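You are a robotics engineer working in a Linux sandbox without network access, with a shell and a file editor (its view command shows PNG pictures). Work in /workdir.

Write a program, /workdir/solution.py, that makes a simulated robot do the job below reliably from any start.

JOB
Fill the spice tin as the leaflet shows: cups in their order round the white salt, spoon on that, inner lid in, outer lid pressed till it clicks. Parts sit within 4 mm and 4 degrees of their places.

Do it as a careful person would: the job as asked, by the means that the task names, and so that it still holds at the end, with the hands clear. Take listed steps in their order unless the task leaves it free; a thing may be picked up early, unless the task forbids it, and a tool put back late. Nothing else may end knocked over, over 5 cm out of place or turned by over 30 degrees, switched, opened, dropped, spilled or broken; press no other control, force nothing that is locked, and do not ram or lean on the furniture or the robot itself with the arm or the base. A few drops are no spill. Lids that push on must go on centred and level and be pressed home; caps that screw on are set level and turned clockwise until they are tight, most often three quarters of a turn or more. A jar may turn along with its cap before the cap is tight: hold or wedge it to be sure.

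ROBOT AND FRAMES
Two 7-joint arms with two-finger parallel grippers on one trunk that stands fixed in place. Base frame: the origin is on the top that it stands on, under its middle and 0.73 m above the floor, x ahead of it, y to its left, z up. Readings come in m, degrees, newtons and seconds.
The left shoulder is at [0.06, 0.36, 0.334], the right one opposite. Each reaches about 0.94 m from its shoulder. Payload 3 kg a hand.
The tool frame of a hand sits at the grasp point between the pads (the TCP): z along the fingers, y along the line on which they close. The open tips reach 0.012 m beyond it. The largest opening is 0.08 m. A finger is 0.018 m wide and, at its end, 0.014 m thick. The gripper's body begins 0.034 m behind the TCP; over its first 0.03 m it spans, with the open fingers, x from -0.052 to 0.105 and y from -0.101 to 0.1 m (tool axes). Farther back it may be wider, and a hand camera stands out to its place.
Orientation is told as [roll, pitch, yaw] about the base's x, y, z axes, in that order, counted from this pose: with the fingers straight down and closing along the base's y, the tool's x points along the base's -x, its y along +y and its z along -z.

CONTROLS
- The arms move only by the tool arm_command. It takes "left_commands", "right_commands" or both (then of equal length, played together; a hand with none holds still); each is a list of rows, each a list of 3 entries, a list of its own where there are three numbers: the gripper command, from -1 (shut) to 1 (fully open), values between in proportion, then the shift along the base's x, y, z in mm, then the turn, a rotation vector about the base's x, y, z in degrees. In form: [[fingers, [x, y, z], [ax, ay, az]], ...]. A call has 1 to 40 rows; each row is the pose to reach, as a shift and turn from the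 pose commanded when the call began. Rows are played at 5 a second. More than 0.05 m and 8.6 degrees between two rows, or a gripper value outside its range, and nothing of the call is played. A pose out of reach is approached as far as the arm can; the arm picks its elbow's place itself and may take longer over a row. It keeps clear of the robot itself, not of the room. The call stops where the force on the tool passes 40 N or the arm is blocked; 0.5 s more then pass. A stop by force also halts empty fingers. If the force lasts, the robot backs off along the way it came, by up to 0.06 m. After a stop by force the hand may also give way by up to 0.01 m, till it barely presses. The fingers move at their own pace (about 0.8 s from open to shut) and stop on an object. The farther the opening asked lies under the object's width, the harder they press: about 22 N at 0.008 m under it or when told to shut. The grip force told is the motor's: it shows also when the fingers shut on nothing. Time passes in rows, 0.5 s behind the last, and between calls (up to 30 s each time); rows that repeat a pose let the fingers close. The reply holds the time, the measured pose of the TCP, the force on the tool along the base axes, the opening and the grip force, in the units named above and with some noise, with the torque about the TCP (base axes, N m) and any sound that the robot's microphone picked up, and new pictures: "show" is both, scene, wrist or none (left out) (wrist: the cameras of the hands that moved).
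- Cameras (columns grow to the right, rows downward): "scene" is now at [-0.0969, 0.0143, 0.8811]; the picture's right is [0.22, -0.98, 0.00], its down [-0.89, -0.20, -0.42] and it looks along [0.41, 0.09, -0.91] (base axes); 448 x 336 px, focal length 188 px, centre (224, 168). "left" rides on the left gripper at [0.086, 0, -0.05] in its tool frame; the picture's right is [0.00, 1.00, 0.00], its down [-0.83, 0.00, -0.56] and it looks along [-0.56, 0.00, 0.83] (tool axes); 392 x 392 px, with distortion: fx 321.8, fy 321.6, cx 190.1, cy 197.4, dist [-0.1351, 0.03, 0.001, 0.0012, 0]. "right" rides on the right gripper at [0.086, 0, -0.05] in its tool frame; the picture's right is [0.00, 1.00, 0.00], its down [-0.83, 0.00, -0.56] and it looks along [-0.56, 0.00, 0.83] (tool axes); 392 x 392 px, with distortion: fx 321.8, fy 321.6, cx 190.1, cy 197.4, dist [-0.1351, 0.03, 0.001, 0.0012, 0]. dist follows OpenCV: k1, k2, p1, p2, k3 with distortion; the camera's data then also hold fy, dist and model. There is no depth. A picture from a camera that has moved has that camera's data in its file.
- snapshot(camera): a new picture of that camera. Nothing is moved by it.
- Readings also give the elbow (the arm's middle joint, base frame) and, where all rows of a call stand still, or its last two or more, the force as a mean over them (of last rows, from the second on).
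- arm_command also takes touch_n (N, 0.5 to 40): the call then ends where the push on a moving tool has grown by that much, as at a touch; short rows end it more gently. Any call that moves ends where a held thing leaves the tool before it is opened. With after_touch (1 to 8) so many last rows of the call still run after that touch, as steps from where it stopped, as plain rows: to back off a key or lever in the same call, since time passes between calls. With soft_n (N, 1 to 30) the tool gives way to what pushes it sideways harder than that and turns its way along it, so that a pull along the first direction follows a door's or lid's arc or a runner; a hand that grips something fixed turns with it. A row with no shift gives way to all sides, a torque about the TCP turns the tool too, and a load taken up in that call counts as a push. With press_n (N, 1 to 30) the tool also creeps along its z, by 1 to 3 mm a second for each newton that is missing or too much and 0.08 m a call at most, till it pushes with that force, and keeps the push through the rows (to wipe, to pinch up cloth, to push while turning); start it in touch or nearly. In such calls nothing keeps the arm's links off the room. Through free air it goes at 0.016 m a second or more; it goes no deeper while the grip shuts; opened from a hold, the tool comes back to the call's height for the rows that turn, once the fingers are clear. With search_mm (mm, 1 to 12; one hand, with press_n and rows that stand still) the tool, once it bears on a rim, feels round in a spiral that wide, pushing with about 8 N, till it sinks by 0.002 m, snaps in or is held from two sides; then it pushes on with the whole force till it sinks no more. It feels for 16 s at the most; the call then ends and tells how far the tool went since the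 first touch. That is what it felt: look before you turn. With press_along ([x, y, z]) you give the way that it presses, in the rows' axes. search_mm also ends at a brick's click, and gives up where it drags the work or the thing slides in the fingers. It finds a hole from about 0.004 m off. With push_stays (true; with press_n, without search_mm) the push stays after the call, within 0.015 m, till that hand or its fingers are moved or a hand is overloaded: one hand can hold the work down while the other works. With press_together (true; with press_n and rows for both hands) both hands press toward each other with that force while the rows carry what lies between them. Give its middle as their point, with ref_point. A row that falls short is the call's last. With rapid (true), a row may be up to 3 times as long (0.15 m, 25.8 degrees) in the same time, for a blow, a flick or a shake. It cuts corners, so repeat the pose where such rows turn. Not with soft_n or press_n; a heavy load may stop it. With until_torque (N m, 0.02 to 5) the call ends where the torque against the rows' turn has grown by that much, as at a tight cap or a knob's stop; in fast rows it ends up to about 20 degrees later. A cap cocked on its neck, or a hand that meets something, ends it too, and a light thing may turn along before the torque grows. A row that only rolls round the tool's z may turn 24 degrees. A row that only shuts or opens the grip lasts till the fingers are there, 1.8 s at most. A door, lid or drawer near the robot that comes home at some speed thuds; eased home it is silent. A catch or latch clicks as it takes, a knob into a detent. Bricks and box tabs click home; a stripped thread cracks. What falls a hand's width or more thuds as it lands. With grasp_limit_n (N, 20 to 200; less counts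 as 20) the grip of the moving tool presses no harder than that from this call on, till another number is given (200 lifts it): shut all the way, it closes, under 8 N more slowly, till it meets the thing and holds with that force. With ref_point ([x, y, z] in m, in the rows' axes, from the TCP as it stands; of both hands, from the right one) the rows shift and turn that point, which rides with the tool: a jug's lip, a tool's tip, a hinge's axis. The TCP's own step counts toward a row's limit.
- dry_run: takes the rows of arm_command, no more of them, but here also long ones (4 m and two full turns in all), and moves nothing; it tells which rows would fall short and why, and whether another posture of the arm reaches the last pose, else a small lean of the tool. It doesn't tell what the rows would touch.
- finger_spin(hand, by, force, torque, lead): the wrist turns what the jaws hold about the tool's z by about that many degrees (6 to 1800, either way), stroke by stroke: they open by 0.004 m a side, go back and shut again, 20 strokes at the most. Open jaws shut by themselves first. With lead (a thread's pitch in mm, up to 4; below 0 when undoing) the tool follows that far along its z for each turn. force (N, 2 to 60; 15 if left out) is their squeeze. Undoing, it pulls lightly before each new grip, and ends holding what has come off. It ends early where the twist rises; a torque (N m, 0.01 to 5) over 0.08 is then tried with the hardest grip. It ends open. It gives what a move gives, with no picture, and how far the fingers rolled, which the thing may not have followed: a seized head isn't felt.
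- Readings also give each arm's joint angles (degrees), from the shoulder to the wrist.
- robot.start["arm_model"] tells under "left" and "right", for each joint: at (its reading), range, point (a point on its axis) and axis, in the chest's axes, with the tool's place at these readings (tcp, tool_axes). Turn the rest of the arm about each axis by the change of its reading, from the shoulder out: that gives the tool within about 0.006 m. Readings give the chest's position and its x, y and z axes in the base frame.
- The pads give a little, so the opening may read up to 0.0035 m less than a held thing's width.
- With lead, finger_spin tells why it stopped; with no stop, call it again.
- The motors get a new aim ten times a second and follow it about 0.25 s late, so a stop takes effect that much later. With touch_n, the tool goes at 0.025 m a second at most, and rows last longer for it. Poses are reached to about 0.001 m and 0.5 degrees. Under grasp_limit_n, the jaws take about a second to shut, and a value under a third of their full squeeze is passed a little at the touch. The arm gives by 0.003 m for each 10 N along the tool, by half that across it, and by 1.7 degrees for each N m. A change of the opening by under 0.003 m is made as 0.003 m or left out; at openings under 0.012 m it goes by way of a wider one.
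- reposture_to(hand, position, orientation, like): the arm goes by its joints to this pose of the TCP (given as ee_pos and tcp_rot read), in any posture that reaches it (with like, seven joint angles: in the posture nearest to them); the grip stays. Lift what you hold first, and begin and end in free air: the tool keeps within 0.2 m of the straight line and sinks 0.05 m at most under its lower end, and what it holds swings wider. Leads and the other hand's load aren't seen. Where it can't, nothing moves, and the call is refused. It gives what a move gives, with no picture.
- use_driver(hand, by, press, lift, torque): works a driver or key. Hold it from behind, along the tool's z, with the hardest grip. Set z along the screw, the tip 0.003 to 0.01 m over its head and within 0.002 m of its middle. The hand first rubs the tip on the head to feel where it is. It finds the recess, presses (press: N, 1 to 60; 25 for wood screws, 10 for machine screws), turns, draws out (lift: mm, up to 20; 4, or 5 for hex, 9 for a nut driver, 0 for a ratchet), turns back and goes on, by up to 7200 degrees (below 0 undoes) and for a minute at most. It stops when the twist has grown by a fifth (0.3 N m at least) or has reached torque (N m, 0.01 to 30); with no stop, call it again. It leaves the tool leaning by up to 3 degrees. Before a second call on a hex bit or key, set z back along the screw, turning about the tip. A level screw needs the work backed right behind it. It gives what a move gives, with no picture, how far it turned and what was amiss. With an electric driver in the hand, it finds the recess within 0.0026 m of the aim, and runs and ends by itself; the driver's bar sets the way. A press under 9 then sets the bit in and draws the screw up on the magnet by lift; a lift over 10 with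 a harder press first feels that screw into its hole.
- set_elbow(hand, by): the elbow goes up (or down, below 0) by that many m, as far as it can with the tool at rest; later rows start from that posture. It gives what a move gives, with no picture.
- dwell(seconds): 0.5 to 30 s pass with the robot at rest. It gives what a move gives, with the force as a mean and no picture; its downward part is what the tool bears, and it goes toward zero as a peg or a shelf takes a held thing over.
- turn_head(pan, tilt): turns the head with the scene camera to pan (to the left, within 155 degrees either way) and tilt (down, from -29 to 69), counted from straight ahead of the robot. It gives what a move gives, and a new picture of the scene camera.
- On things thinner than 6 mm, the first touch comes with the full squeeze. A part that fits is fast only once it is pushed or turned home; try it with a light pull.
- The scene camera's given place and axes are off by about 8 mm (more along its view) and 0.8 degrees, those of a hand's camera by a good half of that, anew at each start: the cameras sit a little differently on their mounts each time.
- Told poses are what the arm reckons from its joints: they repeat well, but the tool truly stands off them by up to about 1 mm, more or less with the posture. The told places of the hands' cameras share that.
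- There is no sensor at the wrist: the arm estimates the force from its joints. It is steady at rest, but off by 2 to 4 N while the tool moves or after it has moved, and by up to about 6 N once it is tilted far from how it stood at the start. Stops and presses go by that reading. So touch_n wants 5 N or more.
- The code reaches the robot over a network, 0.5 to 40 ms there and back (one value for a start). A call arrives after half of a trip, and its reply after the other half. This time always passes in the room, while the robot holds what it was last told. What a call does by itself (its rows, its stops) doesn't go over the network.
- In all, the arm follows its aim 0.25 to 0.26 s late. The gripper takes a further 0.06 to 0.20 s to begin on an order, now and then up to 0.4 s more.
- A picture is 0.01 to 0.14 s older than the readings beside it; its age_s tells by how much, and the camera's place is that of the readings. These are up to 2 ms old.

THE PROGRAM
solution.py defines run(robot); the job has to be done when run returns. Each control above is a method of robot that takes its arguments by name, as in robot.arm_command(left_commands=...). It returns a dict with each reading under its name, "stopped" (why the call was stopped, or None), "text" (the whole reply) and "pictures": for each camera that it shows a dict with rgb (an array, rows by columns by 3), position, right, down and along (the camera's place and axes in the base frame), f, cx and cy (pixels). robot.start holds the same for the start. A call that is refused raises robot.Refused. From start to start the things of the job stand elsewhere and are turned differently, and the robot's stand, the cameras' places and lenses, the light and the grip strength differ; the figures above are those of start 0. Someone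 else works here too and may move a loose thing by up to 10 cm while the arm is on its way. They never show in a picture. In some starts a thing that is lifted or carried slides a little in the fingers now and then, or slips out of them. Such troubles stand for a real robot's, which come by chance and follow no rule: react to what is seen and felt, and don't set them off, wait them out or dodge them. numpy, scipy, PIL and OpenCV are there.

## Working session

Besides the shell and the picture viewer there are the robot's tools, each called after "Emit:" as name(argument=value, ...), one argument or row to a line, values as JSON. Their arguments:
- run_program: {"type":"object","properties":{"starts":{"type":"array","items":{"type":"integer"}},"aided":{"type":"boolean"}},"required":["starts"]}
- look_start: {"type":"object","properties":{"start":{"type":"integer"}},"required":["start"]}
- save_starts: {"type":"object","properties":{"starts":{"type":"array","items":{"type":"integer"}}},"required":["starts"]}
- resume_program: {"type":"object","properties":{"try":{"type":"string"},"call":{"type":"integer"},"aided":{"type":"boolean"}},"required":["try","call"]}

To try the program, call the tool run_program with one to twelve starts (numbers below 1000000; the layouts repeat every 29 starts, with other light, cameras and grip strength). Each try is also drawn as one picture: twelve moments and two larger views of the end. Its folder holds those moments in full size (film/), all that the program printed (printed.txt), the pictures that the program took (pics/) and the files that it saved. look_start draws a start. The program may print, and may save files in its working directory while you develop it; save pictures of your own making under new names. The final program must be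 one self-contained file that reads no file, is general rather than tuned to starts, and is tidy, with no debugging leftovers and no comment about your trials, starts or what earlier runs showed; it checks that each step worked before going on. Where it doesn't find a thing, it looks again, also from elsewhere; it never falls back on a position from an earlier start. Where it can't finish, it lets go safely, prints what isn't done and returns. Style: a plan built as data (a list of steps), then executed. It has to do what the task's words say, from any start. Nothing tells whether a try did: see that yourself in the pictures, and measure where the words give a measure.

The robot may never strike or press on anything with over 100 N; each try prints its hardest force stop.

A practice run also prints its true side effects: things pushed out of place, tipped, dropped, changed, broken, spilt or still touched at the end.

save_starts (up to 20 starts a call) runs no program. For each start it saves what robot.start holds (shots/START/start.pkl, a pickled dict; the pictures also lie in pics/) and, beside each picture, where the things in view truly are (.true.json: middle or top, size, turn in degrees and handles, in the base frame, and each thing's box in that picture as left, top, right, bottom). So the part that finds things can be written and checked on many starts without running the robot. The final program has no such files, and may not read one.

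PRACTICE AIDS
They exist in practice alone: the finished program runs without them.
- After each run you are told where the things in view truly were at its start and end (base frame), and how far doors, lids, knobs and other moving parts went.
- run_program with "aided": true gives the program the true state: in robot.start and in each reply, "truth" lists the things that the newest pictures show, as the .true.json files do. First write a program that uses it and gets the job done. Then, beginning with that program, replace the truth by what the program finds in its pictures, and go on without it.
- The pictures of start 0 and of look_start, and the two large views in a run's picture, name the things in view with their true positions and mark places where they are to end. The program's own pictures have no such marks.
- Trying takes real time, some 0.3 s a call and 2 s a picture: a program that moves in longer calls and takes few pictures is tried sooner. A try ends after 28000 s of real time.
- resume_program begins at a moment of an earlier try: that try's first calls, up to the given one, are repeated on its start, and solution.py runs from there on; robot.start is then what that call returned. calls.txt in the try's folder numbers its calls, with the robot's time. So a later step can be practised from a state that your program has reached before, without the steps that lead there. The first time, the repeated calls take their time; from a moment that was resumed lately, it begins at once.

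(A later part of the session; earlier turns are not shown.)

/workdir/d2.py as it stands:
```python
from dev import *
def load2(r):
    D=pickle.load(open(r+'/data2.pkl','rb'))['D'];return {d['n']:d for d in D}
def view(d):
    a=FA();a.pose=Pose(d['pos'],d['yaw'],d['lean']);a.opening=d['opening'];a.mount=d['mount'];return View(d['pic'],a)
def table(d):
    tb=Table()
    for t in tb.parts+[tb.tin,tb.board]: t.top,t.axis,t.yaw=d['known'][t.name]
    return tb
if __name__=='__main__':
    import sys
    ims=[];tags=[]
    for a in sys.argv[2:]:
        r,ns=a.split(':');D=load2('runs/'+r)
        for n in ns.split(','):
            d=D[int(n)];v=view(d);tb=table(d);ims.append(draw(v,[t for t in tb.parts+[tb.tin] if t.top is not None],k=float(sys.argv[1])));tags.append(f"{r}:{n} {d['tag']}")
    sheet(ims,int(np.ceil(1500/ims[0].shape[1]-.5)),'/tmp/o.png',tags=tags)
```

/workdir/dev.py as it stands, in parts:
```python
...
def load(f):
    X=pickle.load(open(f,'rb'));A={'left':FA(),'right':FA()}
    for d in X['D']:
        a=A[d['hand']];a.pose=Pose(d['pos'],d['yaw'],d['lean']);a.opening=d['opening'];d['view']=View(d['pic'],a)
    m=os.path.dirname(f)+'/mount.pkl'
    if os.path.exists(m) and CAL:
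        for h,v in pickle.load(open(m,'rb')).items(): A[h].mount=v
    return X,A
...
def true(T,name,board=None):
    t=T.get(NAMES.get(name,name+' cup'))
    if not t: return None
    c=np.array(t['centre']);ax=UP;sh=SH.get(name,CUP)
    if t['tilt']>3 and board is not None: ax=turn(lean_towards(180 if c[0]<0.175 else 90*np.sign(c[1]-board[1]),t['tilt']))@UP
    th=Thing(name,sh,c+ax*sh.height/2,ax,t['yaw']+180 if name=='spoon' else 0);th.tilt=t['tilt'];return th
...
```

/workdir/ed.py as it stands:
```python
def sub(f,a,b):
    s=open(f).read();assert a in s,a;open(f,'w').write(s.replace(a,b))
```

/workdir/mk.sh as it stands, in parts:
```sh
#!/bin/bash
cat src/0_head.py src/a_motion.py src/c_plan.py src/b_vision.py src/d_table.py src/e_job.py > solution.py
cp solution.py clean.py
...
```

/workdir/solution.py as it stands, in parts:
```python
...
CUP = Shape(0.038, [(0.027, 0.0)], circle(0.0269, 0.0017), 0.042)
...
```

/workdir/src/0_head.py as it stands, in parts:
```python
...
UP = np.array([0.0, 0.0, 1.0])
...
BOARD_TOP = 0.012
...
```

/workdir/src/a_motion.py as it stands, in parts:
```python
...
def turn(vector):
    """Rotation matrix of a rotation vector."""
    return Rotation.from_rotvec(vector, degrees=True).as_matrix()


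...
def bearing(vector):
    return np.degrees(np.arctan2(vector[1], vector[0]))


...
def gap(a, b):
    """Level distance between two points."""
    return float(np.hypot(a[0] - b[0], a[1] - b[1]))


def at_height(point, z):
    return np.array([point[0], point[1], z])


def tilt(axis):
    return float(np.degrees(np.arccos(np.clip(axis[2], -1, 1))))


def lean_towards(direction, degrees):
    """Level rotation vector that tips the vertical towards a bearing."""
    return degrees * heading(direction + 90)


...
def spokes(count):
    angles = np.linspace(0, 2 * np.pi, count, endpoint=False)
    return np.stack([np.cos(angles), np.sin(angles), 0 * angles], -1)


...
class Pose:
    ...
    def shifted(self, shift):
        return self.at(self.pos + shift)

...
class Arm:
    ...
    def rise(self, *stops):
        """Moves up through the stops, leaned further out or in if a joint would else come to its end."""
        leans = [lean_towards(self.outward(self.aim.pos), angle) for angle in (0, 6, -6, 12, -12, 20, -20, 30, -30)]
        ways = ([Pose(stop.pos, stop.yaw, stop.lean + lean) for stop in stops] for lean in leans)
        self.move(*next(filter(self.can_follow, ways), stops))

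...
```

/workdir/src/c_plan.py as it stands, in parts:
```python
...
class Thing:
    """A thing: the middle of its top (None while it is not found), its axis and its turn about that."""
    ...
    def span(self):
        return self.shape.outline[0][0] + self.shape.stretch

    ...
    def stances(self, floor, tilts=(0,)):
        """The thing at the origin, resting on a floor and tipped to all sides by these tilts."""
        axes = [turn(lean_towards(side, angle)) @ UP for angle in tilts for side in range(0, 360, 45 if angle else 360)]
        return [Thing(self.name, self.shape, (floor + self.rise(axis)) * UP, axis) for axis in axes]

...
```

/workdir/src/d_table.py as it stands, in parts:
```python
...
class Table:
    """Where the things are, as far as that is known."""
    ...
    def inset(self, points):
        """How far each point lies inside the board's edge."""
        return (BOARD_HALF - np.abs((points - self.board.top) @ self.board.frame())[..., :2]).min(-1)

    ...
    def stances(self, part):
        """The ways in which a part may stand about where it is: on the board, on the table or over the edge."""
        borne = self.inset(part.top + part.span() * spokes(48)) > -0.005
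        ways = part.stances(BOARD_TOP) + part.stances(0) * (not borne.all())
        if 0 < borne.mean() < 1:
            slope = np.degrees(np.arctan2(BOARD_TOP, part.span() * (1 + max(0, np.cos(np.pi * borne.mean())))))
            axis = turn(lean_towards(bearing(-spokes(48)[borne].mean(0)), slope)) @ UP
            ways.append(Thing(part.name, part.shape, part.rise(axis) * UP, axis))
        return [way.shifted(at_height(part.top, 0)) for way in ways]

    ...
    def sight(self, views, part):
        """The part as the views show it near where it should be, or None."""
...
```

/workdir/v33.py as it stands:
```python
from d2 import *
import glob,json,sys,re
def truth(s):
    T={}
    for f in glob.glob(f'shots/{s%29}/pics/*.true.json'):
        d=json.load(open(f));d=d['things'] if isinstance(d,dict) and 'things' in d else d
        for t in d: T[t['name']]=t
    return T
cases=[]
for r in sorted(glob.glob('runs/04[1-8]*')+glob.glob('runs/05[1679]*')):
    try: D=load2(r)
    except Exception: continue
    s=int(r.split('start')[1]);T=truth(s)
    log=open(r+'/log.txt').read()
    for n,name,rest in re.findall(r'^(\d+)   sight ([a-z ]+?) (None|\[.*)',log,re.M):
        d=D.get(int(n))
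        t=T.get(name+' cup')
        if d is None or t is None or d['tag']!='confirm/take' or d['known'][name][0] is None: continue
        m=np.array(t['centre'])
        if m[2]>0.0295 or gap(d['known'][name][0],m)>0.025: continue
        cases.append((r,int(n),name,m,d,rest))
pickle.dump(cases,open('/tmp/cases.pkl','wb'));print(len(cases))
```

```bash
cd /workdir; sed -i "s/if m\[2\]>0.0295 or gap/if gap/" v33.py; python3 v33.py; cat > v34.py <<'E'
from d2 import *
import sys,glob,json
cases=pickle.load(open('/tmp/cases.pkl','rb'))
TT={}
def truth(s):
    if s%29 in TT: return TT[s%29]
    T={}
    for f in glob.glob(f'shots/{s%29}/pics/*.true.json'):
        d=json.load(open(f));d=d['things'] if isinstance(d,dict) and 'things' in d else d
        for t in d: T[t['name']]=t
    TT[s%29]=T
    return T
def mk(ks):
  def stances2(self, part):
    borne = self.inset(part.top + part.span() * spokes(48)) > -0.005
    ways = part.stances(BOARD_TOP) + part.stances(0) * (not borne.all())
    if 0 < borne.mean() < 1:
        slope = np.degrees(np.arctan2(BOARD_TOP, part.span() * (1 + max(0, np.cos(np.pi * borne.mean())))))
        for k in ks:
            axis = turn(lean_towards(bearing(-spokes(48)[borne].mean(0)), min(26,slope*k))) @ UP
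            ways.append(Thing(part.name, part.shape, part.rise(axis) * UP, axis))
    return [way.shifted(at_height(part.top, 0)) for way in ways]
  return stances2
fs=[Table.stances,mk((1,1.25,1.5)),mk((1,1.4)),mk((1.2,1.5))]
E=[]
for r,n,name,m,d,rest in cases:
    t=truth(int(r.split('start')[1]))[name+' cup']
    tb=table(d);p=[c for c in tb.cups if c.name==name][0]
    if tb.inset(p.top)>0.03: continue
    v=view(d)
    out=[];e=[]
    for f in fs:
        Table.stances=f
        s=tb.sight([v],p)
        if s is None: out.append('None'.ljust(19));e.append((10,10));continue
        c=s.top-0.019*s.axis
        out.append(f'tilt {tilt(s.axis):4.1f} err {1000*gap(c,m):4.1f}');e.append((abs(tilt(s.axis)-t['tilt']),1000*gap(c,m)))
    E.append((t['tilt']>3,np.array(e)))
    if np.max(np.array(e)[:,0])>5.5: print(r[5:],n,name.ljust(9),'true',t['tilt'],'known %.0f'%tilt(p.axis),'|',' | '.join(out))
for lean in (True,False):
    e=np.array([x for l,x in E if l==lean]);print(lean,len(e),e.mean(0).round(2).tolist(),(e[:,:,0]>5.5).sum(0))
E
python3 v34.py
```

```text
969
044_start65 51 salt      true 0 known 0 | None                | None                | None                | None               
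048_start78 49 salt      true 26 known 25 | tilt  8.9 err  2.9 | tilt  8.9 err  2.9 | tilt  8.9 err  2.9 | tilt 37.7 err  3.1
048_start78 92 turmeric  true 22 known 19 | None                | None                | None                | None               
048_start86 142 fennel    true 27 known 4 | tilt 33.7 err  2.9 | tilt 28.8 err  0.9 | tilt 29.9 err  0.4 | tilt 28.8 err  0.9
048_start88 71 turmeric  true 21 known 18 | tilt 14.6 err  2.8 | tilt 14.6 err  2.8 | tilt 14.6 err  2.8 | tilt 15.5 err  2.9
051_start90 152 fennel    true 27 known 26 | tilt 17.5 err  2.9 | tilt 25.6 err  0.6 | tilt 26.4 err  0.4 | tilt 25.6 err  0.6
051_start90 168 fennel    true 27 known 22 | tilt 20.7 err  6.3 | tilt 26.4 err  3.2 | tilt 26.4 err  3.2 | tilt 26.4 err  3.2
056_start101 76 turmeric  true 22 known 21 | tilt 15.5 err  2.1 | tilt 20.9 err  1.1 | tilt 20.9 err  1.1 | tilt 20.9 err  1.1
056_start104 261 salt      true 23 known 23 | tilt 28.8 err  2.3 | tilt 28.9 err  2.4 | tilt 28.4 err  2.0 | tilt 28.9 err  2.4
056_start108 177 fennel    true 21 known 19 | tilt 27.8 err  1.9 | tilt 27.8 err  1.9 | tilt 27.8 err  1.9 | tilt 27.5 err  1.6
056_start97 149 fennel    true 0 known 0 | None                | None                | None                | None               
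057_start109 119 nigella   true 24 known 20 | tilt 27.7 err  1.7 | tilt 27.7 err  1.7 | tilt 27.7 err  1.7 | tilt 31.8 err  3.3
057_start110 77 turmeric  true 0 known 0 | None                | None                | None                | None               
057_start116 236 rock salt true 0 known 0 | None                | None                | None                | None               
057_start119 156 fennel    true 27 known 25 | tilt 11.4 err  0.9 | tilt 27.7 err  1.4 | tilt 27.7 err  1.3 | tilt 27.7 err  1.4
057_start119 172 fennel    true 27 known 11 | tilt 12.8 err  2.8 | tilt 26.0 err  0.6 | tilt 26.0 err  0.6 | tilt 26.0 err  0.6
059_start121 146 turmeric  true 24 known 23 | tilt 12.1 err  4.7 | tilt 12.1 err  4.7 | tilt 12.1 err  4.7 | tilt 32.8 err  1.0
059_start122 85 nigella   true 0 known 0 | None                | None                | None                | None               
059_start124 370 turmeric  true 22 known 14 | tilt  0.0 err 11.9 | tilt 22.5 err  2.0 | tilt 22.5 err  2.0 | tilt 22.5 err  2.0
059_start124 417 turmeric  true 22 known 0 | tilt  0.0 err 13.5 | tilt 23.5 err  1.5 | tilt 23.6 err  1.6 | tilt 23.5 err  1.5
059_start124 419 turmeric  true 22 known 0 | tilt  0.0 err  5.9 | tilt  0.0 err  5.9 | tilt  0.0 err  5.9 | tilt  0.0 err  5.9
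059_start124 436 turmeric  true 22 known 0 | tilt  0.0 err 14.4 | tilt 22.9 err  1.4 | tilt 22.9 err  1.4 | tilt 22.9 err  1.4
059_start124 451 turmeric  true 22 known 0 | tilt  0.0 err 12.9 | tilt 23.5 err  0.8 | tilt 23.0 err  1.0 | tilt 23.5 err  0.8
059_start124 453 turmeric  true 22 known 0 | tilt  0.0 err  9.2 | tilt  0.0 err  9.2 | tilt  0.0 err  9.2 | tilt  0.0 err  9.2
059_start125 77 turmeric  true 0 known 0 | None                | None                | None                | None               
059_start130 75 turmeric  true 22 known 26 | tilt 31.8 err  4.6 | tilt 31.8 err  4.6 | tilt 31.8 err  4.6 | tilt 31.6 err  4.5
059_start132 99 turmeric  true 25 known 9 | tilt 13.3 err 10.3 | tilt 24.2 err  1.0 | tilt 24.2 err  1.0 | tilt 24.2 err  1.0
059_start132 101 turmeric  true 25 known 13 | tilt 14.1 err  1.3 | tilt 24.4 err  1.9 | tilt 24.6 err  1.8 | tilt 24.4 err  1.9
059_start132 162 turmeric  true 25 known 25 | None                | None                | None                | None               
True 141 [[3.32, 2.33], [2.18, 1.83], [2.16, 1.82], [2.16, 1.82]] [22 10  9 10]
False 258 [[0.23, 1.07], [0.23, 1.07], [0.23, 1.07], [0.23, 1.07]] [6 6 6 6]
```

```bash
cd /workdir; cp -r src src_v7; cat > p9.py <<'E'
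from ed import sub
sub('src/d_table.py','''            axis = turn(lean_towards(bearing(-spokes(48)[borne].mean(0)), slope)) @ UP
            ways.append(Thing(part.name, part.shape, part.rise(axis) * UP, axis))
''','''            for angle in (slope, min(1.4 * slope, 26)) if part.shape is CUP else (slope,):
                axis = turn(lean_towards(bearing(-spokes(48)[borne].mean(0)), angle)) @ UP
                ways.append(Thing(part.name, part.shape, part.rise(axis) * UP, axis))
''')
E
cat ed.py; python3 p9.py; diff -r src src_v7; ./mk.sh; wc -l solution.py; tail -5 solution.py; cat rep.py
```

```text
def sub(f,a,b):
    s=open(f).read();assert a in s,a;open(f,'w').write(s.replace(a,b))
diff -r src/d_table.py src_v7/d_table.py
80,82c80,81
<             for angle in (slope, min(1.4 * slope, 26)) if part.shape is CUP else (slope,):
<                 axis = turn(lean_towards(bearing(-spokes(48)[borne].mean(0)), angle)) @ UP
<                 ways.append(Thing(part.name, part.shape, part.rise(axis) * UP, axis))
---
>             axis = turn(lean_towards(bearing(-spokes(48)[borne].mean(0)), slope)) @ UP
>             ways.append(Thing(part.name, part.shape, part.rise(axis) * UP, axis))
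1307 solution.py
    for arm in job.arms:
        with job.reporting():
            job.park(arm)
    undone = [part.name for part in job.table.parts if not job.done(part)]
    print("Not done: " + ", ".join(undone) if undone else "The tin is filled and closed.")
import sys,re,glob
for d in sorted(glob.glob(f'runs/{sys.argv[1]}_start*'),key=lambda s:int(s.split('start')[1])):
    L=open(d+'/log.txt').read().split('\n')
    sp=[l.split('inspect')[1].strip() for l in L if 'inspect spoo' in l]
    nd=[l.split()[0]+':'+','.join(re.findall(r'(\w+)\[[^\]]*\] NOT DONE',l)) for l in L if 'NOT DONE' in l and 'spoo' not in l]
    dn=[l.split()[0]+':'+l.split()[2] for l in L if '  down ' in l and abs(float(l.split()[2]))>2.5]
    tr=[l[:70] for l in L if 'TROUBLE' in l]
    fs=[l.split()[0] for l in open(d+'/spy.txt') if 'passed its limit' in l]
    print(d.split('start')[1],sp,nd or '',dn or '',tr or '','FORCE'+str(fs) if fs else '')
```

Emit:
run_program(
  starts=[133,134,135,136,137,138,139,140,141,142,143,144],
)

```text
start 133: the program ran to its end; ended at 685 s after 418 calls; force stops 0; side effects: none; picture: runs/060_start133/film.png
truly, at the start (base frame, m): spice tin middle [0.337, 0.047, 0.047], turned -91.0 degrees; salt cup middle [0.143, 0.238, 0.027], turned -54.0 degrees; turmeric cup middle [0.265, 0.206, 0.031], turned -89.0 degrees; nigella cup middle [0.187, 0.338, 0.031], turned 5.0 degrees; chilli cup middle [0.368, 0.184, 0.031], turned 122.0 degrees; fennel cup middle [0.246, 0.283, 0.031], turned -91.0 degrees; rock salt cup middle [0.385, 0.287, 0.031], turned -125.0 degrees; cumin cup middle [0.18, 0.156, 0.031], turned 97.0 degrees; inner lid middle [0.431, -0.147, 0.023], turned -91.0 degrees; glass-topped lid middle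 [0.252, -0.237, 0.031], turned -91.0 degrees; red towel middle [0.271, 0.528, 0.025], its own corners [[0.364, 0.456, 0.001], [0.257, 0.548, 0.001], [0.221, 0.462, 0.001], [0.352, 0.572, 0.001]], 21% lying open
truly, at the end (base frame, m): spice tin middle [0.338, 0.047, 0.047], turned -91.0 degrees; salt cup middle [0.337, 0.046, 0.035], turned -33.0 degrees; turmeric cup middle [0.395, 0.047, 0.035], turned -42.0 degrees; nigella cup middle [0.367, -0.003, 0.035], turned 14.0 degrees; chilli cup middle [0.31, -0.001, 0.035], turned 76.0 degrees; fennel cup middle [0.282, 0.046, 0.035], turned -67.0 degrees; rock salt cup middle [0.31, 0.095, 0.035], turned -172.0 degrees; cumin cup middle [0.367, 0.095, 0.035], turned -9.0 degrees; spice spoon middle [0.338, 0.049, 0.041], turned -90.0 degrees; inner lid middle [0.338, 0.046, 0.065], turned -85.0 degrees; glass-topped lid middle [0.338, 0.047, 0.091], turned -67.0 degrees; red towel middle [0.271, 0.528, 0.025], its own corners [[0.364, 0.456, 0.001], [0.257, 0.548, 0.001], [0.221, 0.462, 0.001], [0.352, 0.572, 0.001]], 21% lying open
The tin is filled and closed.

start 134: the program ran to its end; ended at 659 s after 416 calls; force stops 0; side effects: none; picture: runs/060_start134/film.png
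truly, at the start (base frame, m): spice tin middle [0.335, 0.064, 0.047], turned -91.0 degrees; salt cup middle [0.425, 0.425, 0.031], turned -92.0 degrees; turmeric cup middle [0.16, 0.056, 0.031], turned 145.0 degrees; nigella cup middle [0.328, 0.409, 0.031], turned 76.0 degrees; chilli cup middle [0.468, 0.109, 0.031], turned 0.0 degrees; fennel cup middle [0.52, 0.366, 0.031], turned 130.0 degrees; rock salt cup middle [0.256, 0.26, 0.031], turned -119.0 degrees; cumin cup middle [0.176, 0.299, 0.031], turned -73.0 degrees; inner lid middle [0.428, -0.131, 0.023], turned -91.0 degrees; glass-topped lid middle [0.217, -0.201, 0.031], turned -167.0 degrees; red towel middle [0.271, 0.578, 0.025], its own corners [[0.364, 0.506, 0.001], [0.257, 0.598, 0.001], [0.221, 0.512, 0.001], [0.352, 0.622, 0.001]], 21% lying open
truly, at the end (base frame, m): spice tin middle [0.336, 0.064, 0.047], turned -91.0 degrees; salt cup middle [0.336, 0.064, 0.035], turned -145.0 degrees; turmeric cup middle [0.393, 0.063, 0.035], turned 170.0 degrees; nigella cup middle [0.366, 0.016, 0.035], turned 53.0 degrees; chilli cup middle [0.309, 0.015, 0.035], turned -118.0 degrees; fennel cup middle [0.28, 0.064, 0.035], turned 129.0 degrees; rock salt cup middle [0.308, 0.113, 0.035], turned -152.0 degrees; cumin cup middle [0.365, 0.113, 0.035], turned 109.0 degrees; spice spoon middle [0.337, 0.066, 0.041], turned -86.0 degrees; inner lid middle [0.336, 0.064, 0.065], turned -85.0 degrees; glass-topped lid middle [0.336, 0.064, 0.091], turned -140.0 degrees; red towel middle [0.271, 0.578, 0.025], its own corners [[0.364, 0.506, 0.001], [0.257, 0.598, 0.001], [0.221, 0.512, 0.001], [0.352, 0.622, 0.001]], 21% lying open
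The tin is filled and closed.

start 135: the program ran to its end; ended at 632 s after 397 calls; force stops 0; side effects: none; picture: runs/060_start135/film.png
truly, at the start (base frame, m): spice tin middle [0.44, -0.009, 0.047], turned 91.0 degrees; salt cup middle [0.427, 0.317, 0.031], turned -91.0 degrees; turmeric cup middle [0.183, 0.11, 0.031], turned 69.0 degrees; nigella cup middle [0.323, 0.323, 0.031], turned 159.0 degrees; chilli cup middle [0.411, 0.146, 0.031], turned -164.0 degrees; fennel cup middle [0.192, 0.23, 0.031], turned -161.0 degrees; rock salt cup middle [0.214, -0.016, 0.031], turned 161.0 degrees; cumin cup middle [0.502, 0.338, 0.031], turned -95.0 degrees; inner lid middle [0.434, -0.196, 0.023], turned -91.0 degrees; glass-topped lid middle [0.256, -0.287, 0.031], turned -91.0 degrees; spice tin leaflet middle [0.646, -0.02, 0.133], turned -90.0 degrees; teal styling board middle [0.344, -0.003, 0.006], turned -91.0 degrees; red towel middle [0.271, 0.478, 0.025], its own corners [[0.364, 0.406, 0.001], [0.257, 0.498, 0.001], [0.221, 0.412, 0.001], [0.351, 0.523, 0.001]], 21% lying open
truly, at the end (base frame, m): spice tin middle [0.44, -0.008, 0.047], turned 91.0 degrees; salt cup middle [0.441, -0.009, 0.035], turned -129.0 degrees; turmeric cup middle [0.498, -0.007, 0.035], turned 133.0 degrees; nigella cup middle [0.47, -0.057, 0.035], turned 108.0 degrees; chilli cup middle [0.413, -0.057, 0.035], turned 122.0 degrees; fennel cup middle [0.386, -0.008, 0.035], turned -161.0 degrees; rock salt cup middle [0.414, 0.041, 0.035], turned 169.0 degrees; cumin cup middle [0.47, 0.041, 0.035], turned 147.0 degrees; spice spoon middle [0.441, -0.007, 0.041], turned -90.0 degrees; inner lid middle [0.442, -0.008, 0.065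], turned -79.0 degrees; glass-topped lid middle [0.44, -0.008, 0.091], turned -68.0 degrees; red towel middle [0.271, 0.478, 0.025], its own corners [[0.364, 0.406, 0.001], [0.257, 0.498, 0.001], [0.221, 0.412, 0.001], [0.351, 0.523, 0.001]], 21% lying open
The tin is filled and closed.

start 136: the program ran to its end; ended at 1854 s after 1285 calls; force stops 0; side effects: none; picture: runs/060_start136/film.png
truly, at the start (base frame, m): spice tin middle [0.408, -0.097, 0.047], turned -2.0 degrees; salt cup middle [0.149, 0.172, 0.028], turned -79.0 degrees; turmeric cup middle [0.145, 0.018, 0.027], turned 150.0 degrees; nigella cup middle [0.432, 0.284, 0.027], turned -66.0 degrees; chilli cup middle [0.352, 0.099, 0.031], turned 54.0 degrees; fennel cup middle [0.425, 0.193, 0.031], turned -103.0 degrees; rock salt cup middle [0.509, 0.188, 0.031], turned 146.0 degrees; cumin cup middle [0.204, -0.071, 0.031], turned -41.0 degrees; spice spoon middle [0.25, 0.208, 0.025], turned -91.0 degrees; inner lid middle [0.438, -0.311, 0.023], turned -91.0 degrees; glass-topped lid middle [0.26, -0.402, 0.031], turned -91.0 degrees; spice tin leaflet middle [0.646, -0.12, 0.133], turned -90.0 degrees; red towel middle [0.271, 0.378, 0.025], its own corners [[0.364, 0.306, 0.001], [0.257, 0.398, 0.001], [0.221, 0.312, 0.001], [0.351, 0.423, 0.001]], 21% lying open; teal styling board middle [0.347, -0.118, 0.006], turned -91.0 degrees
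truly, at the end (base frame, m): spice tin middle [0.408, -0.097, 0.047], turned -2.0 degrees; salt cup middle [0.409, -0.098, 0.035], turned -49.0 degrees; turmeric cup middle [0.465, -0.097, 0.035], turned -161.0 degrees; nigella cup middle [0.434, 0.127, 0.039], turned -70.0 degrees; chilli cup middle [0.38, -0.146, 0.035], turned -22.0 degrees; fennel cup middle [0.352, -0.096, 0.035], turned -78.0 degrees; rock salt cup middle [0.379, -0.048, 0.035], turned 107.0 degrees; cumin cup middle [0.435, -0.048, 0.035], turned -105.0 degrees; spice spoon middle [0.25, 0.208, 0.025], turned -91.0 degrees; inner lid middle [0.438, -0.311, 0.023], turned -91.0 degrees; glass-topped lid middle [0.26, -0.402, 0.031], turned -91.0 degrees; red towel middle [0.271, 0.378, 0.025], its own corners [[0.364, 0.306, 0.001], [0.257, 0.398, 0.001], [0.221, 0.312, 0.001], [0.351, 0.423, 0.001]], 21% lying open
Trouble: the salt lies otherwise than it seemed
Trouble: the salt lies otherwise than it seemed
Trouble: the left arm did not get through: the pose is out of reach
Trouble: the turmeric is not where it was
Trouble: the nigella is not in the fingers
Trouble: the chilli lies otherwise than it seemed
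Trouble: the chilli is not where it was
Trouble: the nigella is not where it was
Trouble: the nigella is not where it was
Trouble: the nigella is not where it was
Trouble: the nigella is not where it was
Trouble: the nigella lies otherwise than it seemed
Trouble: the nigella lies otherwise than it seemed
Trouble: the hand did not get to the nigella
Not done: nigella, spoon, inner lid, outer lid

start 137: the program ran to its end; ended at 645 s after 402 calls; force stops 0; side effects: none; picture: runs/060_start137/film.png
truly, at the start (base frame, m): spice tin middle [0.346, 0.03, 0.047], turned -90.0 degrees; salt cup middle [0.188, 0.344, 0.031], turned -78.0 degrees; turmeric cup middle [0.501, 0.282, 0.031], turned -98.0 degrees; nigella cup middle [0.299, 0.183, 0.031], turned 136.0 degrees; chilli cup middle [0.409, 0.188, 0.031], turned 166.0 degrees; fennel cup middle [0.147, 0.166, 0.027], turned 120.0 degrees; rock salt cup middle [0.431, 0.265, 0.031], turned -90.0 degrees; cumin cup middle [0.312, 0.373, 0.031], turned -147.0 degrees; inner lid middle [0.443, -0.162, 0.023], turned -90.0 degrees; glass-topped lid middle [0.203, -0.216, 0.031], turned -88.0 degrees; red towel middle [0.271, 0.528, 0.025], its own corners [[0.364, 0.456, 0.001], [0.257, 0.548, 0.001], [0.221, 0.462, 0.001], [0.352, 0.572, 0.001]], 21% lying open
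truly, at the end (base frame, m): spice tin middle [0.346, 0.03, 0.047], turned -90.0 degrees; salt cup middle [0.347, 0.03, 0.035], turned -121.0 degrees; turmeric cup middle [0.404, 0.03, 0.035], turned -88.0 degrees; nigella cup middle [0.375, -0.019, 0.035], turned 113.0 degrees; chilli cup middle [0.318, -0.019, 0.035], turned 118.0 degrees; fennel cup middle [0.291, 0.03, 0.035], turned 4.0 degrees; rock salt cup middle [0.319, 0.079, 0.035], turned -136.0 degrees; cumin cup middle [0.375, 0.079, 0.035], turned 89.0 degrees; spice spoon middle [0.346, 0.032, 0.041], turned -91.0 degrees; inner lid middle [0.347, 0.03, 0.065], turned -85.0 degrees; glass-topped lid middle [0.346, 0.03, 0.091], turned -79.0 degrees; red towel middle [0.271, 0.528, 0.025], its own corners [[0.364, 0.456, 0.001], [0.257, 0.548, 0.001], [0.221, 0.462, 0.001], [0.352, 0.572, 0.001]], 21% lying open
The tin is filled and closed.

start 138: the program ran to its end; ended at 687 s after 411 calls; force stops 0; side effects: none; picture: runs/060_start138/film.png
truly, at the start (base frame, m): spice tin middle [0.346, 0.08, 0.047], turned -90.0 degrees; salt cup middle [0.389, 0.452, 0.031], turned -171.0 degrees; turmeric cup middle [0.15, 0.041, 0.028], turned -154.0 degrees; nigella cup middle [0.149, 0.177, 0.028], turned -19.0 degrees; chilli cup middle [0.406, 0.227, 0.031], turned 176.0 degrees; rock salt cup middle [0.313, 0.335, 0.031], turned -13.0 degrees; cumin cup middle [0.205, 0.309, 0.031], turned -168.0 degrees; inner lid middle [0.443, -0.112, 0.023], turned -90.0 degrees; glass-topped lid middle [0.234, -0.19, 0.031], turned 175.0 degrees; red towel middle [0.271, 0.578, 0.025], its own corners [[0.364, 0.506, 0.001], [0.257, 0.598, 0.001], [0.221, 0.512, 0.001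], [0.352, 0.622, 0.001]], 21% lying open
truly, at the end (base frame, m): spice tin middle [0.347, 0.08, 0.047], turned -90.0 degrees; salt cup middle [0.347, 0.079, 0.035], turned 128.0 degrees; turmeric cup middle [0.404, 0.08, 0.035], turned 86.0 degrees; nigella cup middle [0.376, 0.03, 0.035], turned -95.0 degrees; chilli cup middle [0.319, 0.031, 0.035], turned 137.0 degrees; fennel cup middle [0.292, 0.079, 0.035], turned -164.0 degrees; rock salt cup middle [0.32, 0.128, 0.035], turned -68.0 degrees; cumin cup middle [0.376, 0.129, 0.035], turned 91.0 degrees; spice spoon middle [0.347, 0.08, 0.041], turned -90.0 degrees; inner lid middle [0.347, 0.079, 0.065], turned -83.0 degrees; glass-topped lid middle [0.347, 0.08, 0.091], turned -157.0 degrees; red towel middle [0.271, 0.578, 0.025], its own corners [[0.364, 0.506, 0.001], [0.257, 0.598, 0.001], [0.221, 0.512, 0.001], [0.352, 0.623, 0.001]], 21% lying open
The tin is filled and closed.

start 139: the program ran to its end; ended at 656 s after 403 calls; force stops 0; side effects: none; picture: runs/060_start139/film.png
truly, at the start (base frame, m): spice tin middle [0.332, 0.003, 0.047], turned 4.0 degrees; salt cup middle [0.511, 0.27, 0.031], turned 118.0 degrees; turmeric cup middle [0.187, 0.147, 0.031], turned 24.0 degrees; nigella cup middle [0.17, 0.286, 0.031], turned 18.0 degrees; chilli cup middle [0.389, 0.144, 0.031], turned 86.0 degrees; fennel cup middle [0.165, 0.0, 0.031], turned -22.0 degrees; rock salt cup middle [0.379, 0.337, 0.031], turned -120.0 degrees; cumin cup middle [0.335, 0.246, 0.031], turned -61.0 degrees; inner lid middle [0.443, -0.212, 0.023], turned -90.0 degrees; glass-topped lid middle [0.235, -0.225, 0.031], turned -84.0 degrees; red towel middle [0.271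, 0.478, 0.025], its own corners [[0.364, 0.406, 0.001], [0.257, 0.498, 0.001], [0.221, 0.412, 0.001], [0.352, 0.522, 0.001]], 21% lying open; spice tin leaflet middle [0.646, -0.02, 0.133], turned -90.0 degrees
truly, at the end (base frame, m): spice tin middle [0.332, 0.003, 0.047], turned 4.0 degrees; salt cup middle [0.333, 0.003, 0.035], turned 77.0 degrees; turmeric cup middle [0.389, 0.003, 0.035], turned 38.0 degrees; nigella cup middle [0.362, -0.045, 0.035], turned 90.0 degrees; chilli cup middle [0.305, -0.045, 0.035], turned 45.0 degrees; fennel cup middle [0.277, 0.003, 0.035], turned 7.0 degrees; rock salt cup middle [0.306, 0.053, 0.035], turned -177.0 degrees; cumin cup middle [0.362, 0.053, 0.035], turned -159.0 degrees; spice spoon middle [0.334, 0.005, 0.041], turned -89.0 degrees; inner lid middle [0.333, 0.003, 0.065], turned -87.0 degrees; glass-topped lid middle [0.332, 0.003, 0.091], turned -63.0 degrees; red towel middle [0.271, 0.478, 0.025], its own corners [[0.364, 0.406, 0.001], [0.257, 0.498, 0.001], [0.221, 0.412, 0.001], [0.352, 0.522, 0.001]], 21% lying open
Trouble: the nigella is not where it was
The tin is filled and closed.

start 140: the program ran to its end; ended at 704 s after 442 calls; force stops 0; side effects: none; picture: runs/060_start140/film.png
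truly, at the start (base frame, m): spice tin middle [0.346, -0.12, 0.047], turned -90.0 degrees; salt cup middle [0.418, 0.223, 0.031], turned 66.0 degrees; turmeric cup middle [0.174, 0.005, 0.031], turned -10.0 degrees; nigella cup middle [0.341, 0.2, 0.031], turned -90.0 degrees; chilli cup middle [0.473, 0.036, 0.031], turned 132.0 degrees; fennel cup middle [0.21, 0.117, 0.031], turned -1.0 degrees; rock salt cup middle [0.453, 0.121, 0.031], turned -22.0 degrees; cumin cup middle [0.168, 0.188, 0.031], turned -8.0 degrees; spice spoon middle [0.251, 0.205, 0.025], turned -90.0 degrees; inner lid middle [0.439, -0.331, 0.023], turned 92.0 degrees; glass-topped lid middle [0.229, -0.495, 0.028], turned 9.0 degrees; spice tin leaflet middle [0.646, -0.12, 0.133], turned -90.0 degrees
truly, at the end (base frame, m): spice tin middle [0.347, -0.12, 0.047], turned -90.0 degrees; salt cup middle [0.348, -0.121, 0.035], turned 30.0 degrees; turmeric cup middle [0.404, -0.12, 0.035], turned 40.0 degrees; nigella cup middle [0.375, -0.168, 0.035], turned -121.0 degrees; chilli cup middle [0.319, -0.168, 0.035], turned 4.0 degrees; fennel cup middle [0.291, -0.119, 0.035], turned 58.0 degrees; rock salt cup middle [0.319, -0.072, 0.035], turned -48.0 degrees; cumin cup middle [0.374, -0.071, 0.035], turned -71.0 degrees; spice spoon middle [0.348, -0.119, 0.041], turned -90.0 degrees; inner lid middle [0.348, -0.119, 0.065], turned 127.0 degrees; glass-topped lid middle [0.347, -0.12, 0.091], turned 54.0 degrees; red towel middle [0.271, 0.378, 0.025], its own corners [[0.364, 0.306, 0.001], [0.257, 0.398, 0.001], [0.221, 0.312, 0.001], [0.351, 0.423, 0.001]], 21% lying open
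Trouble: the turmeric is not where it was
The tin is filled and closed.

start 141: the program ran to its end; ended at 620 s after 373 calls; force stops 0; side effects: none; picture: runs/060_start141/film.png
truly, at the start (base frame, m): spice tin middle [0.346, 0.08, 0.047], turned -90.0 degrees; salt cup middle [0.339, 0.326, 0.031], turned 15.0 degrees; turmeric cup middle [0.205, 0.109, 0.031], turned 18.0 degrees; nigella cup middle [0.513, 0.367, 0.031], turned 143.0 degrees; chilli cup middle [0.441, 0.23, 0.031], turned -90.0 degrees; fennel cup middle [0.239, 0.278, 0.031], turned -143.0 degrees; rock salt cup middle [0.431, 0.315, 0.031], turned -90.0 degrees; inner lid middle [0.443, -0.112, 0.023], turned -90.0 degrees; glass-topped lid middle [0.205, -0.193, 0.031], turned -79.0 degrees; spice tin leaflet middle [0.646, 0.08, 0.133], turned -90.0 degrees; red towel middle [0.271, 0.578, 0.025], its own corners [[0.364, 0.506, 0.001], [0.257, 0.598, 0.001], [0.221, 0.512, 0.001], [0.351, 0.623, 0.001]], 21% lying open; teal styling board middle [0.351, 0.08, 0.006], turned -90.0 degrees
truly, at the end (base frame, m): spice tin middle [0.346, 0.08, 0.047], turned -90.0 degrees; salt cup middle [0.346, 0.08, 0.035], turned -66.0 degrees; turmeric cup middle [0.403, 0.08, 0.035], turned 48.0 degrees; nigella cup middle [0.375, 0.031, 0.035], turned 82.0 degrees; chilli cup middle [0.318, 0.032, 0.035], turned -131.0 degrees; fennel cup middle [0.29, 0.08, 0.035], turned 121.0 degrees; rock salt cup middle [0.318, 0.129, 0.035], turned -143.0 degrees; cumin cup middle [0.374, 0.129, 0.035], turned 167.0 degrees; spice spoon middle [0.346, 0.082, 0.041], turned -90.0 degrees; inner lid middle [0.346, 0.08, 0.065], turned -83.0 degrees; glass-topped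 lid middle [0.346, 0.08, 0.091], turned -48.0 degrees; red towel middle [0.271, 0.578, 0.025], its own corners [[0.364, 0.506, 0.001], [0.257, 0.598, 0.001], [0.221, 0.512, 0.001], [0.351, 0.623, 0.001]], 21% lying open
The tin is filled and closed.

start 142: the program ran to its end; ended at 628 s after 390 calls; force stops 0; side effects: none; picture: runs/060_start142/film.png
truly, at the start (base frame, m): spice tin middle [0.34, -0.003, 0.047], turned -89.0 degrees; salt cup middle [0.423, 0.352, 0.031], turned 99.0 degrees; turmeric cup middle [0.504, 0.297, 0.031], turned 133.0 degrees; nigella cup middle [0.172, 0.241, 0.031], turned 22.0 degrees; chilli cup middle [0.477, 0.083, 0.031], turned 160.0 degrees; fennel cup middle [0.201, 0.016, 0.031], turned 134.0 degrees; rock salt cup middle [0.423, 0.232, 0.031], turned -89.0 degrees; cumin cup middle [0.333, 0.232, 0.031], turned -89.0 degrees; inner lid middle [0.439, -0.194, 0.023], turned -89.0 degrees; glass-topped lid middle [0.222, -0.313, 0.031], turned -9.0 degrees; spice tin leaflet middle [0.65, 0.024, 0.133], turned -90.0 degrees; teal styling board middle [0.345, -0.003, 0.006], turned -89.0 degrees; red towel middle [0.271, 0.478, 0.025], its own corners [[0.364, 0.406, 0.001], [0.257, 0.498, 0.001], [0.221, 0.412, 0.001], [0.352, 0.522, 0.001]], 21% lying open
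truly, at the end (base frame, m): spice tin middle [0.309, 0.088, 0.047], turned -89.0 degrees; salt cup middle [0.31, 0.088, 0.035], turned 52.0 degrees; turmeric cup middle [0.366, 0.089, 0.035], turned 141.0 degrees; nigella cup middle [0.338, 0.039, 0.035], turned -36.0 degrees; chilli cup middle [0.282, 0.039, 0.035], turned 74.0 degrees; fennel cup middle [0.253, 0.088, 0.035], turned -86.0 degrees; rock salt cup middle [0.281, 0.138, 0.035], turned -160.0 degrees; cumin cup middle [0.338, 0.137, 0.035], turned -139.0 degrees; spice spoon middle [0.31, 0.09, 0.041], turned -89.0 degrees; inner lid middle [0.31, 0.088, 0.065], turned -81.0 degrees; glass-topped lid middle [0.309, 0.088, 0.091], turned 36.0 degrees; red towel middle [0.271, 0.478, 0.025], its own corners [[0.364, 0.406, 0.001], [0.257, 0.498, 0.001], [0.221, 0.412, 0.001], [0.352, 0.522, 0.001]], 21% lying open
Trouble: the tin's rim was not seen well enough
The tin is filled and closed.

start 143: the program ran to its end; ended at 639 s after 393 calls; force stops 0; side effects: none; picture: runs/060_start143/film.png
truly, at the start (base frame, m): spice tin middle [0.346, -0.02, 0.047], turned -90.0 degrees; salt cup middle [0.168, 0.153, 0.031], turned -141.0 degrees; turmeric cup middle [0.172, 0.248, 0.031], turned 109.0 degrees; nigella cup middle [0.518, 0.259, 0.031], turned 117.0 degrees; chilli cup middle [0.482, 0.039, 0.031], turned -166.0 degrees; fennel cup middle [0.174, -0.082, 0.031], turned -117.0 degrees; rock salt cup middle [0.424, 0.247, 0.031], turned 11.0 degrees; cumin cup middle [0.424, 0.351, 0.031], turned -150.0 degrees; inner lid middle [0.443, -0.212, 0.023], turned -90.0 degrees; glass-topped lid middle [0.225, -0.248, 0.031], turned -6.0 degrees; spice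 tin leaflet middle [0.649, -0.037, 0.133], turned -90.0 degrees; red towel middle [0.271, 0.478, 0.025], its own corners [[0.364, 0.406, 0.001], [0.257, 0.498, 0.001], [0.221, 0.412, 0.001], [0.351, 0.523, 0.001]], 21% lying open; teal styling board middle [0.351, -0.02, 0.006], turned -90.0 degrees
truly, at the end (base frame, m): spice tin middle [0.347, -0.02, 0.047], turned -90.0 degrees; salt cup middle [0.348, -0.021, 0.035], turned -166.0 degrees; turmeric cup middle [0.405, -0.02, 0.035], turned -107.0 degrees; nigella cup middle [0.377, -0.069, 0.035], turned 69.0 degrees; chilli cup middle [0.32, -0.068, 0.035], turned 80.0 degrees; fennel cup middle [0.292, -0.019, 0.035], turned -102.0 degrees; rock salt cup middle [0.32, 0.029, 0.035], turned -31.0 degrees; cumin cup middle [0.377, 0.029, 0.035], turned 92.0 degrees; spice spoon middle [0.349, -0.018, 0.041], turned -90.0 degrees; inner lid middle [0.349, -0.02, 0.065], turned -87.0 degrees; glass-topped lid middle [0.347, -0.02, 0.091], turned 14.0 degrees; red towel middle [0.271, 0.478, 0.025], its own corners [[0.364, 0.406, 0.001], [0.257, 0.498, 0.001], [0.221, 0.412, 0.001], [0.351, 0.523, 0.001]], 21% lying open
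The tin is filled and closed.

start 144: the program ran to its end; ended at 710 s after 426 calls; force stops 0; side effects: none; picture: runs/060_start144/film.png
truly, at the start (base frame, m): spice tin middle [0.346, -0.02, 0.047], turned -90.0 degrees; salt cup middle [0.481, 0.32, 0.031], turned 153.0 degrees; turmeric cup middle [0.174, -0.026, 0.031], turned -65.0 degrees; nigella cup middle [0.348, 0.322, 0.031], turned -131.0 degrees; chilli cup middle [0.483, 0.063, 0.031], turned -68.0 degrees; fennel cup middle [0.151, 0.172, 0.028], turned -28.0 degrees; rock salt cup middle [0.426, 0.232, 0.031], turned -62.0 degrees; cumin cup middle [0.179, 0.291, 0.031], turned -92.0 degrees; spice spoon middle [0.251, 0.305, 0.025], turned -90.0 degrees; inner lid middle [0.443, -0.212, 0.023], turned -90.0 degrees; glass-topped lid middle [0.228, -0.331, 0.031], turned 177.0 degrees; spice tin leaflet middle [0.646, -0.02, 0.133], turned -90.0 degrees; red towel middle [0.271, 0.478, 0.025], its own corners [[0.364, 0.406, 0.001], [0.257, 0.498, 0.001], [0.221, 0.412, 0.001], [0.352, 0.522, 0.001]], 21% lying open; teal styling board middle [0.351, -0.02, 0.006], turned -90.0 degrees
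truly, at the end (base frame, m): spice tin middle [0.346, -0.019, 0.047], turned -90.0 degrees; salt cup middle [0.346, -0.02, 0.035], turned 105.0 degrees; turmeric cup middle [0.404, -0.019, 0.035], turned -36.0 degrees; nigella cup middle [0.376, -0.069, 0.035], turned -174.0 degrees; chilli cup middle [0.318, -0.069, 0.035], turned 176.0 degrees; fennel cup middle [0.291, -0.02, 0.035], turned 28.0 degrees; rock salt cup middle [0.319, 0.03, 0.035], turned -103.0 degrees; cumin cup middle [0.373, 0.03, 0.035], turned 148.0 degrees; spice spoon middle [0.346, -0.018, 0.041], turned -91.0 degrees; inner lid middle [0.348, -0.02, 0.065], turned -87.0 degrees; glass-topped lid middle [0.346, -0.019, 0.091], turned -141.0 degrees; red towel middle [0.271, 0.478, 0.025], its own corners [[0.364, 0.406, 0.001], [0.257, 0.498, 0.001], [0.221, 0.412, 0.001], [0.352, 0.522, 0.001]], 21% lying open
Trouble: the nigella is not where it was
The tin is filled and closed.
```

View /workdir/runs/060_start136/film.png

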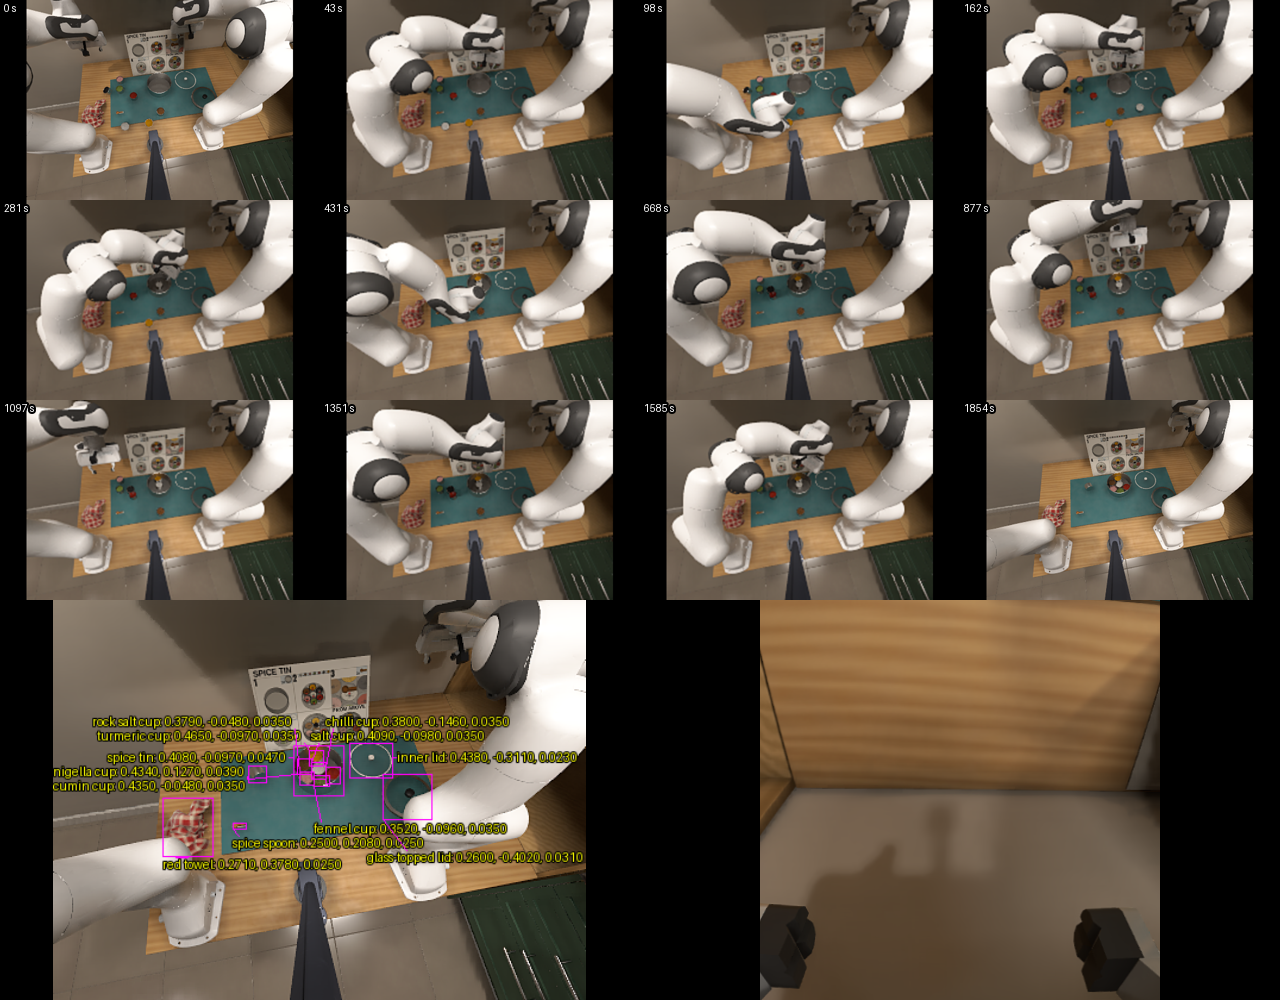

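```bash
cd /workdir; ls runs/060_start136 runs/060_start136/pics | head -30; ls runs/060_start136/pics | wc -l; head -20 runs/060_start136/calls.txt | cut -c1-250; cat spy.py dbg.py
```

```text
runs/060_start136:
calls.txt
film
film.png
pics
printed.txt
solution.py

runs/060_start136/pics:
000_left.json
000_left.png
000_right.json
000_right.png
000_scene.json
000_scene.png
004_scene.json
004_scene.png
009_left.json
009_left.png
012_left.json
012_left.png
015_left.json
015_left.png
019_left.json
019_left.png
022_left.json
022_left.png
026_left.json
026_left.png
032_left.json
728
1 4.3 s arm_command
2 5.7 s arm_command
3 5.7 s snapshot
4 8.1 s arm_command
5 8.1 s dry_run
6 12.2 s arm_command
7 12.2 s snapshot
8 12.2 s dry_run
9 14.2 s arm_command
10 14.2 s snapshot
11 14.2 s dry_run
12 16.1 s arm_command
13 16.2 s snapshot
14 16.2 s dry_run
15 18.3 s arm_command
16 18.3 s snapshot
17 18.3 s dry_run
18 23.1 s arm_command
19 23.1 s snapshot
20 23.1 s dry_run
class Spy:
    def __init__(s,r): s.r=r;s.start=r.start;s.Refused=r.Refused;s.n=0;s.f=open('spy.txt','w')
    def __getattr__(s,k):
        def g(**a):
            o=getattr(s.r,k)(**a);s.n+=1
            std=('time','left_','right_','chest','head pan','right joints','left joints','stops so far')
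            hands=[h for h in('left','right') if h+'_commands' in a or a.get('camera')==h]
            h=hands[0] if hands else 'left'
            s.f.write(f"{s.n} {k} {h} { {x:y for x,y in a.items() if 'commands' not in x} } t={o.get('time')} {o.get(h+'_ee_pos')} {o.get(h+'_tcp_rot')} o={o.get(h+'_opening')} F={o.get(h+'_force')} E={o.get(h+'_elbow')} J={o.get(h+'_joint angles')} "+' | '.join(l for l in o['text'].split('\n') if not l.startswith(std))[:400]+'\n');s.f.flush()
            return o
        return g


# ---- practice only
import pickle, sys, time
D=[];ROB=[]
def note(*a): open('log.txt','a').write(f"{ROB[0].n} "+' '.join(str(x) for x in a)+'\n')
def fmt(t): return 'None' if t is None or t.top is None else f"{(1000*t.top).round(1).tolist()} t{tilt(t.axis):.0f}@{bearing(t.axis):.0f}"+(f" yaw {t.yaw:.1f}" if t.shape is SPOON else '')
_look=Arm.look
def look(a):
    r=a.robot.snapshot(camera=a.name);f=sys._getframe(1)
    tag=f.f_code.co_name+'/'+f.f_back.f_code.co_name
    D.append(dict(tag=tag,hand=a.name,pic=r['pictures'][a.name],pos=a.pose.pos,yaw=a.pose.yaw,lean=a.pose.lean,opening=a.opening,n=a.robot.n,mount=a.mount.copy(),
                  known={t.name:(t.top,t.axis,t.yaw) for t in JOB[0].table.parts+[JOB[0].table.tin,JOB[0].table.board]}))
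    return View(r['pictures'][a.name],a)
Arm.look=look
JOB=[]
def wrapm(cls,name,before=None,after=None):
    f=getattr(cls,name)
    def g(s,*a,**k):
        if before: before(s,*a,**k)
        r=f(s,*a,**k)
        if after: after(s,r,*a,**k)
        return r
    setattr(cls,name,g)
def show(s,r,*a):
    for t in [s.table.board,s.table.tin]+s.table.parts: note('   ',t.name,fmt(t))
wrapm(Job,'__init__',after=lambda s,r,*a:JOB.append(s))
wrapm(Job,'survey',before=lambda s,st:note('SURVEY'),after=show)
wrapm(Job,'inspect',after=lambda s,r,a,parts:note('  inspect',*[f"{p.name[:4]}{(1000*(p.top-s.table.place_of(p)))[:2].round(1)}"+(f'{p.yaw:.1f}' if p.shape is SPOON else '')+('' if s.done(p) else ' NOT DONE') for p in parts if s.table.in_tin(p)]))
wrapm(Job,'measure_tin',after=lambda s,r,a,t:note('  tin',a.name,fmt(s.table.tin),(a.mount*[1000,1000,1000,1,1,1]).round(1)))
wrapm(Job,'take',before=lambda s,p,m:note('TAKE',p.name,m.arm.name,'yaw',round(m.yaw),'lean',m.lean,'size',m.grip.size))
wrapm(Job,'trim',before=lambda s,a,st:note('TRIM'))
_sl=slide_of
def slide_of(v,p):
    r=_sl(v,p);note('  slide',round(1000*r[1],1));return r
wrapm(Job,'set_down',after=lambda s,r,a,g:note('  down',round(1000*r,1),'o',a.opening))
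wrapm(Table,'sight',after=lambda s,r,v,p:len(v)==1 and sys._getframe(2).f_code.co_name in('confirm','put_in') and note('  sight',p.name,fmt(r),'' if r is None else (1000*(r.top-p.top)).round(1)))
_ti=Trouble.__init__
def ti(s,*a): _ti(s,*a);note('TROUBLE',*a)
Trouble.__init__=ti
run0=run
def run(robot):
    if 'arm_model' not in robot.start: robot.start.update({k:v for k,v in pickle.load(open('/workdir/shots/0/start.pkl','rb')).items() if k in('arm_model',)})
    ROB.append(Spy(robot));t=time.process_time()
    try: run0(ROB[0])
    finally: pickle.dump(dict(D=D),open('data2.pkl','wb'));note('cpu',round(time.process_time()-t))
```

```bash
cd /workdir; cat > mp.py <<'E'
import sys,glob,json,re,cv2,numpy as np
r=sys.argv[1];a,b=int(sys.argv[2]),int(sys.argv[3]);near=[float(x) for x in sys.argv[4:]]
ims=[]
for f in sorted(glob.glob(f'runs/{r}/pics/*_left.png'),key=lambda f:int(re.findall(r'(\d+)_left',f)[0])):
    n=int(re.findall(r'(\d+)_left',f)[0])
    if not a<=n<=b: continue
    j=json.load(open(f[:-3]+'json'))
    p=np.array(j['position'])
    if near and (np.hypot(*(p[:2]-near[:2]))>near[2] or p[2]>0.22): continue
    im=cv2.resize(cv2.imread(f),(250,250));cv2.putText(im,f"{n} {p.round(2)}",(2,14),0,0.45,(0,255,255),1);ims.append(im)
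ims=ims[:24]
while len(ims)%6: ims.append(0*ims[0])
cv2.imwrite('/tmp/o.png',np.vstack([np.hstack(ims[i:i+6]) for i in range(0,len(ims),6)]));print(len(ims))
E
python3 mp.py 060_start136 0 1300 0.43 0.22 0.22
```

```text
18
```

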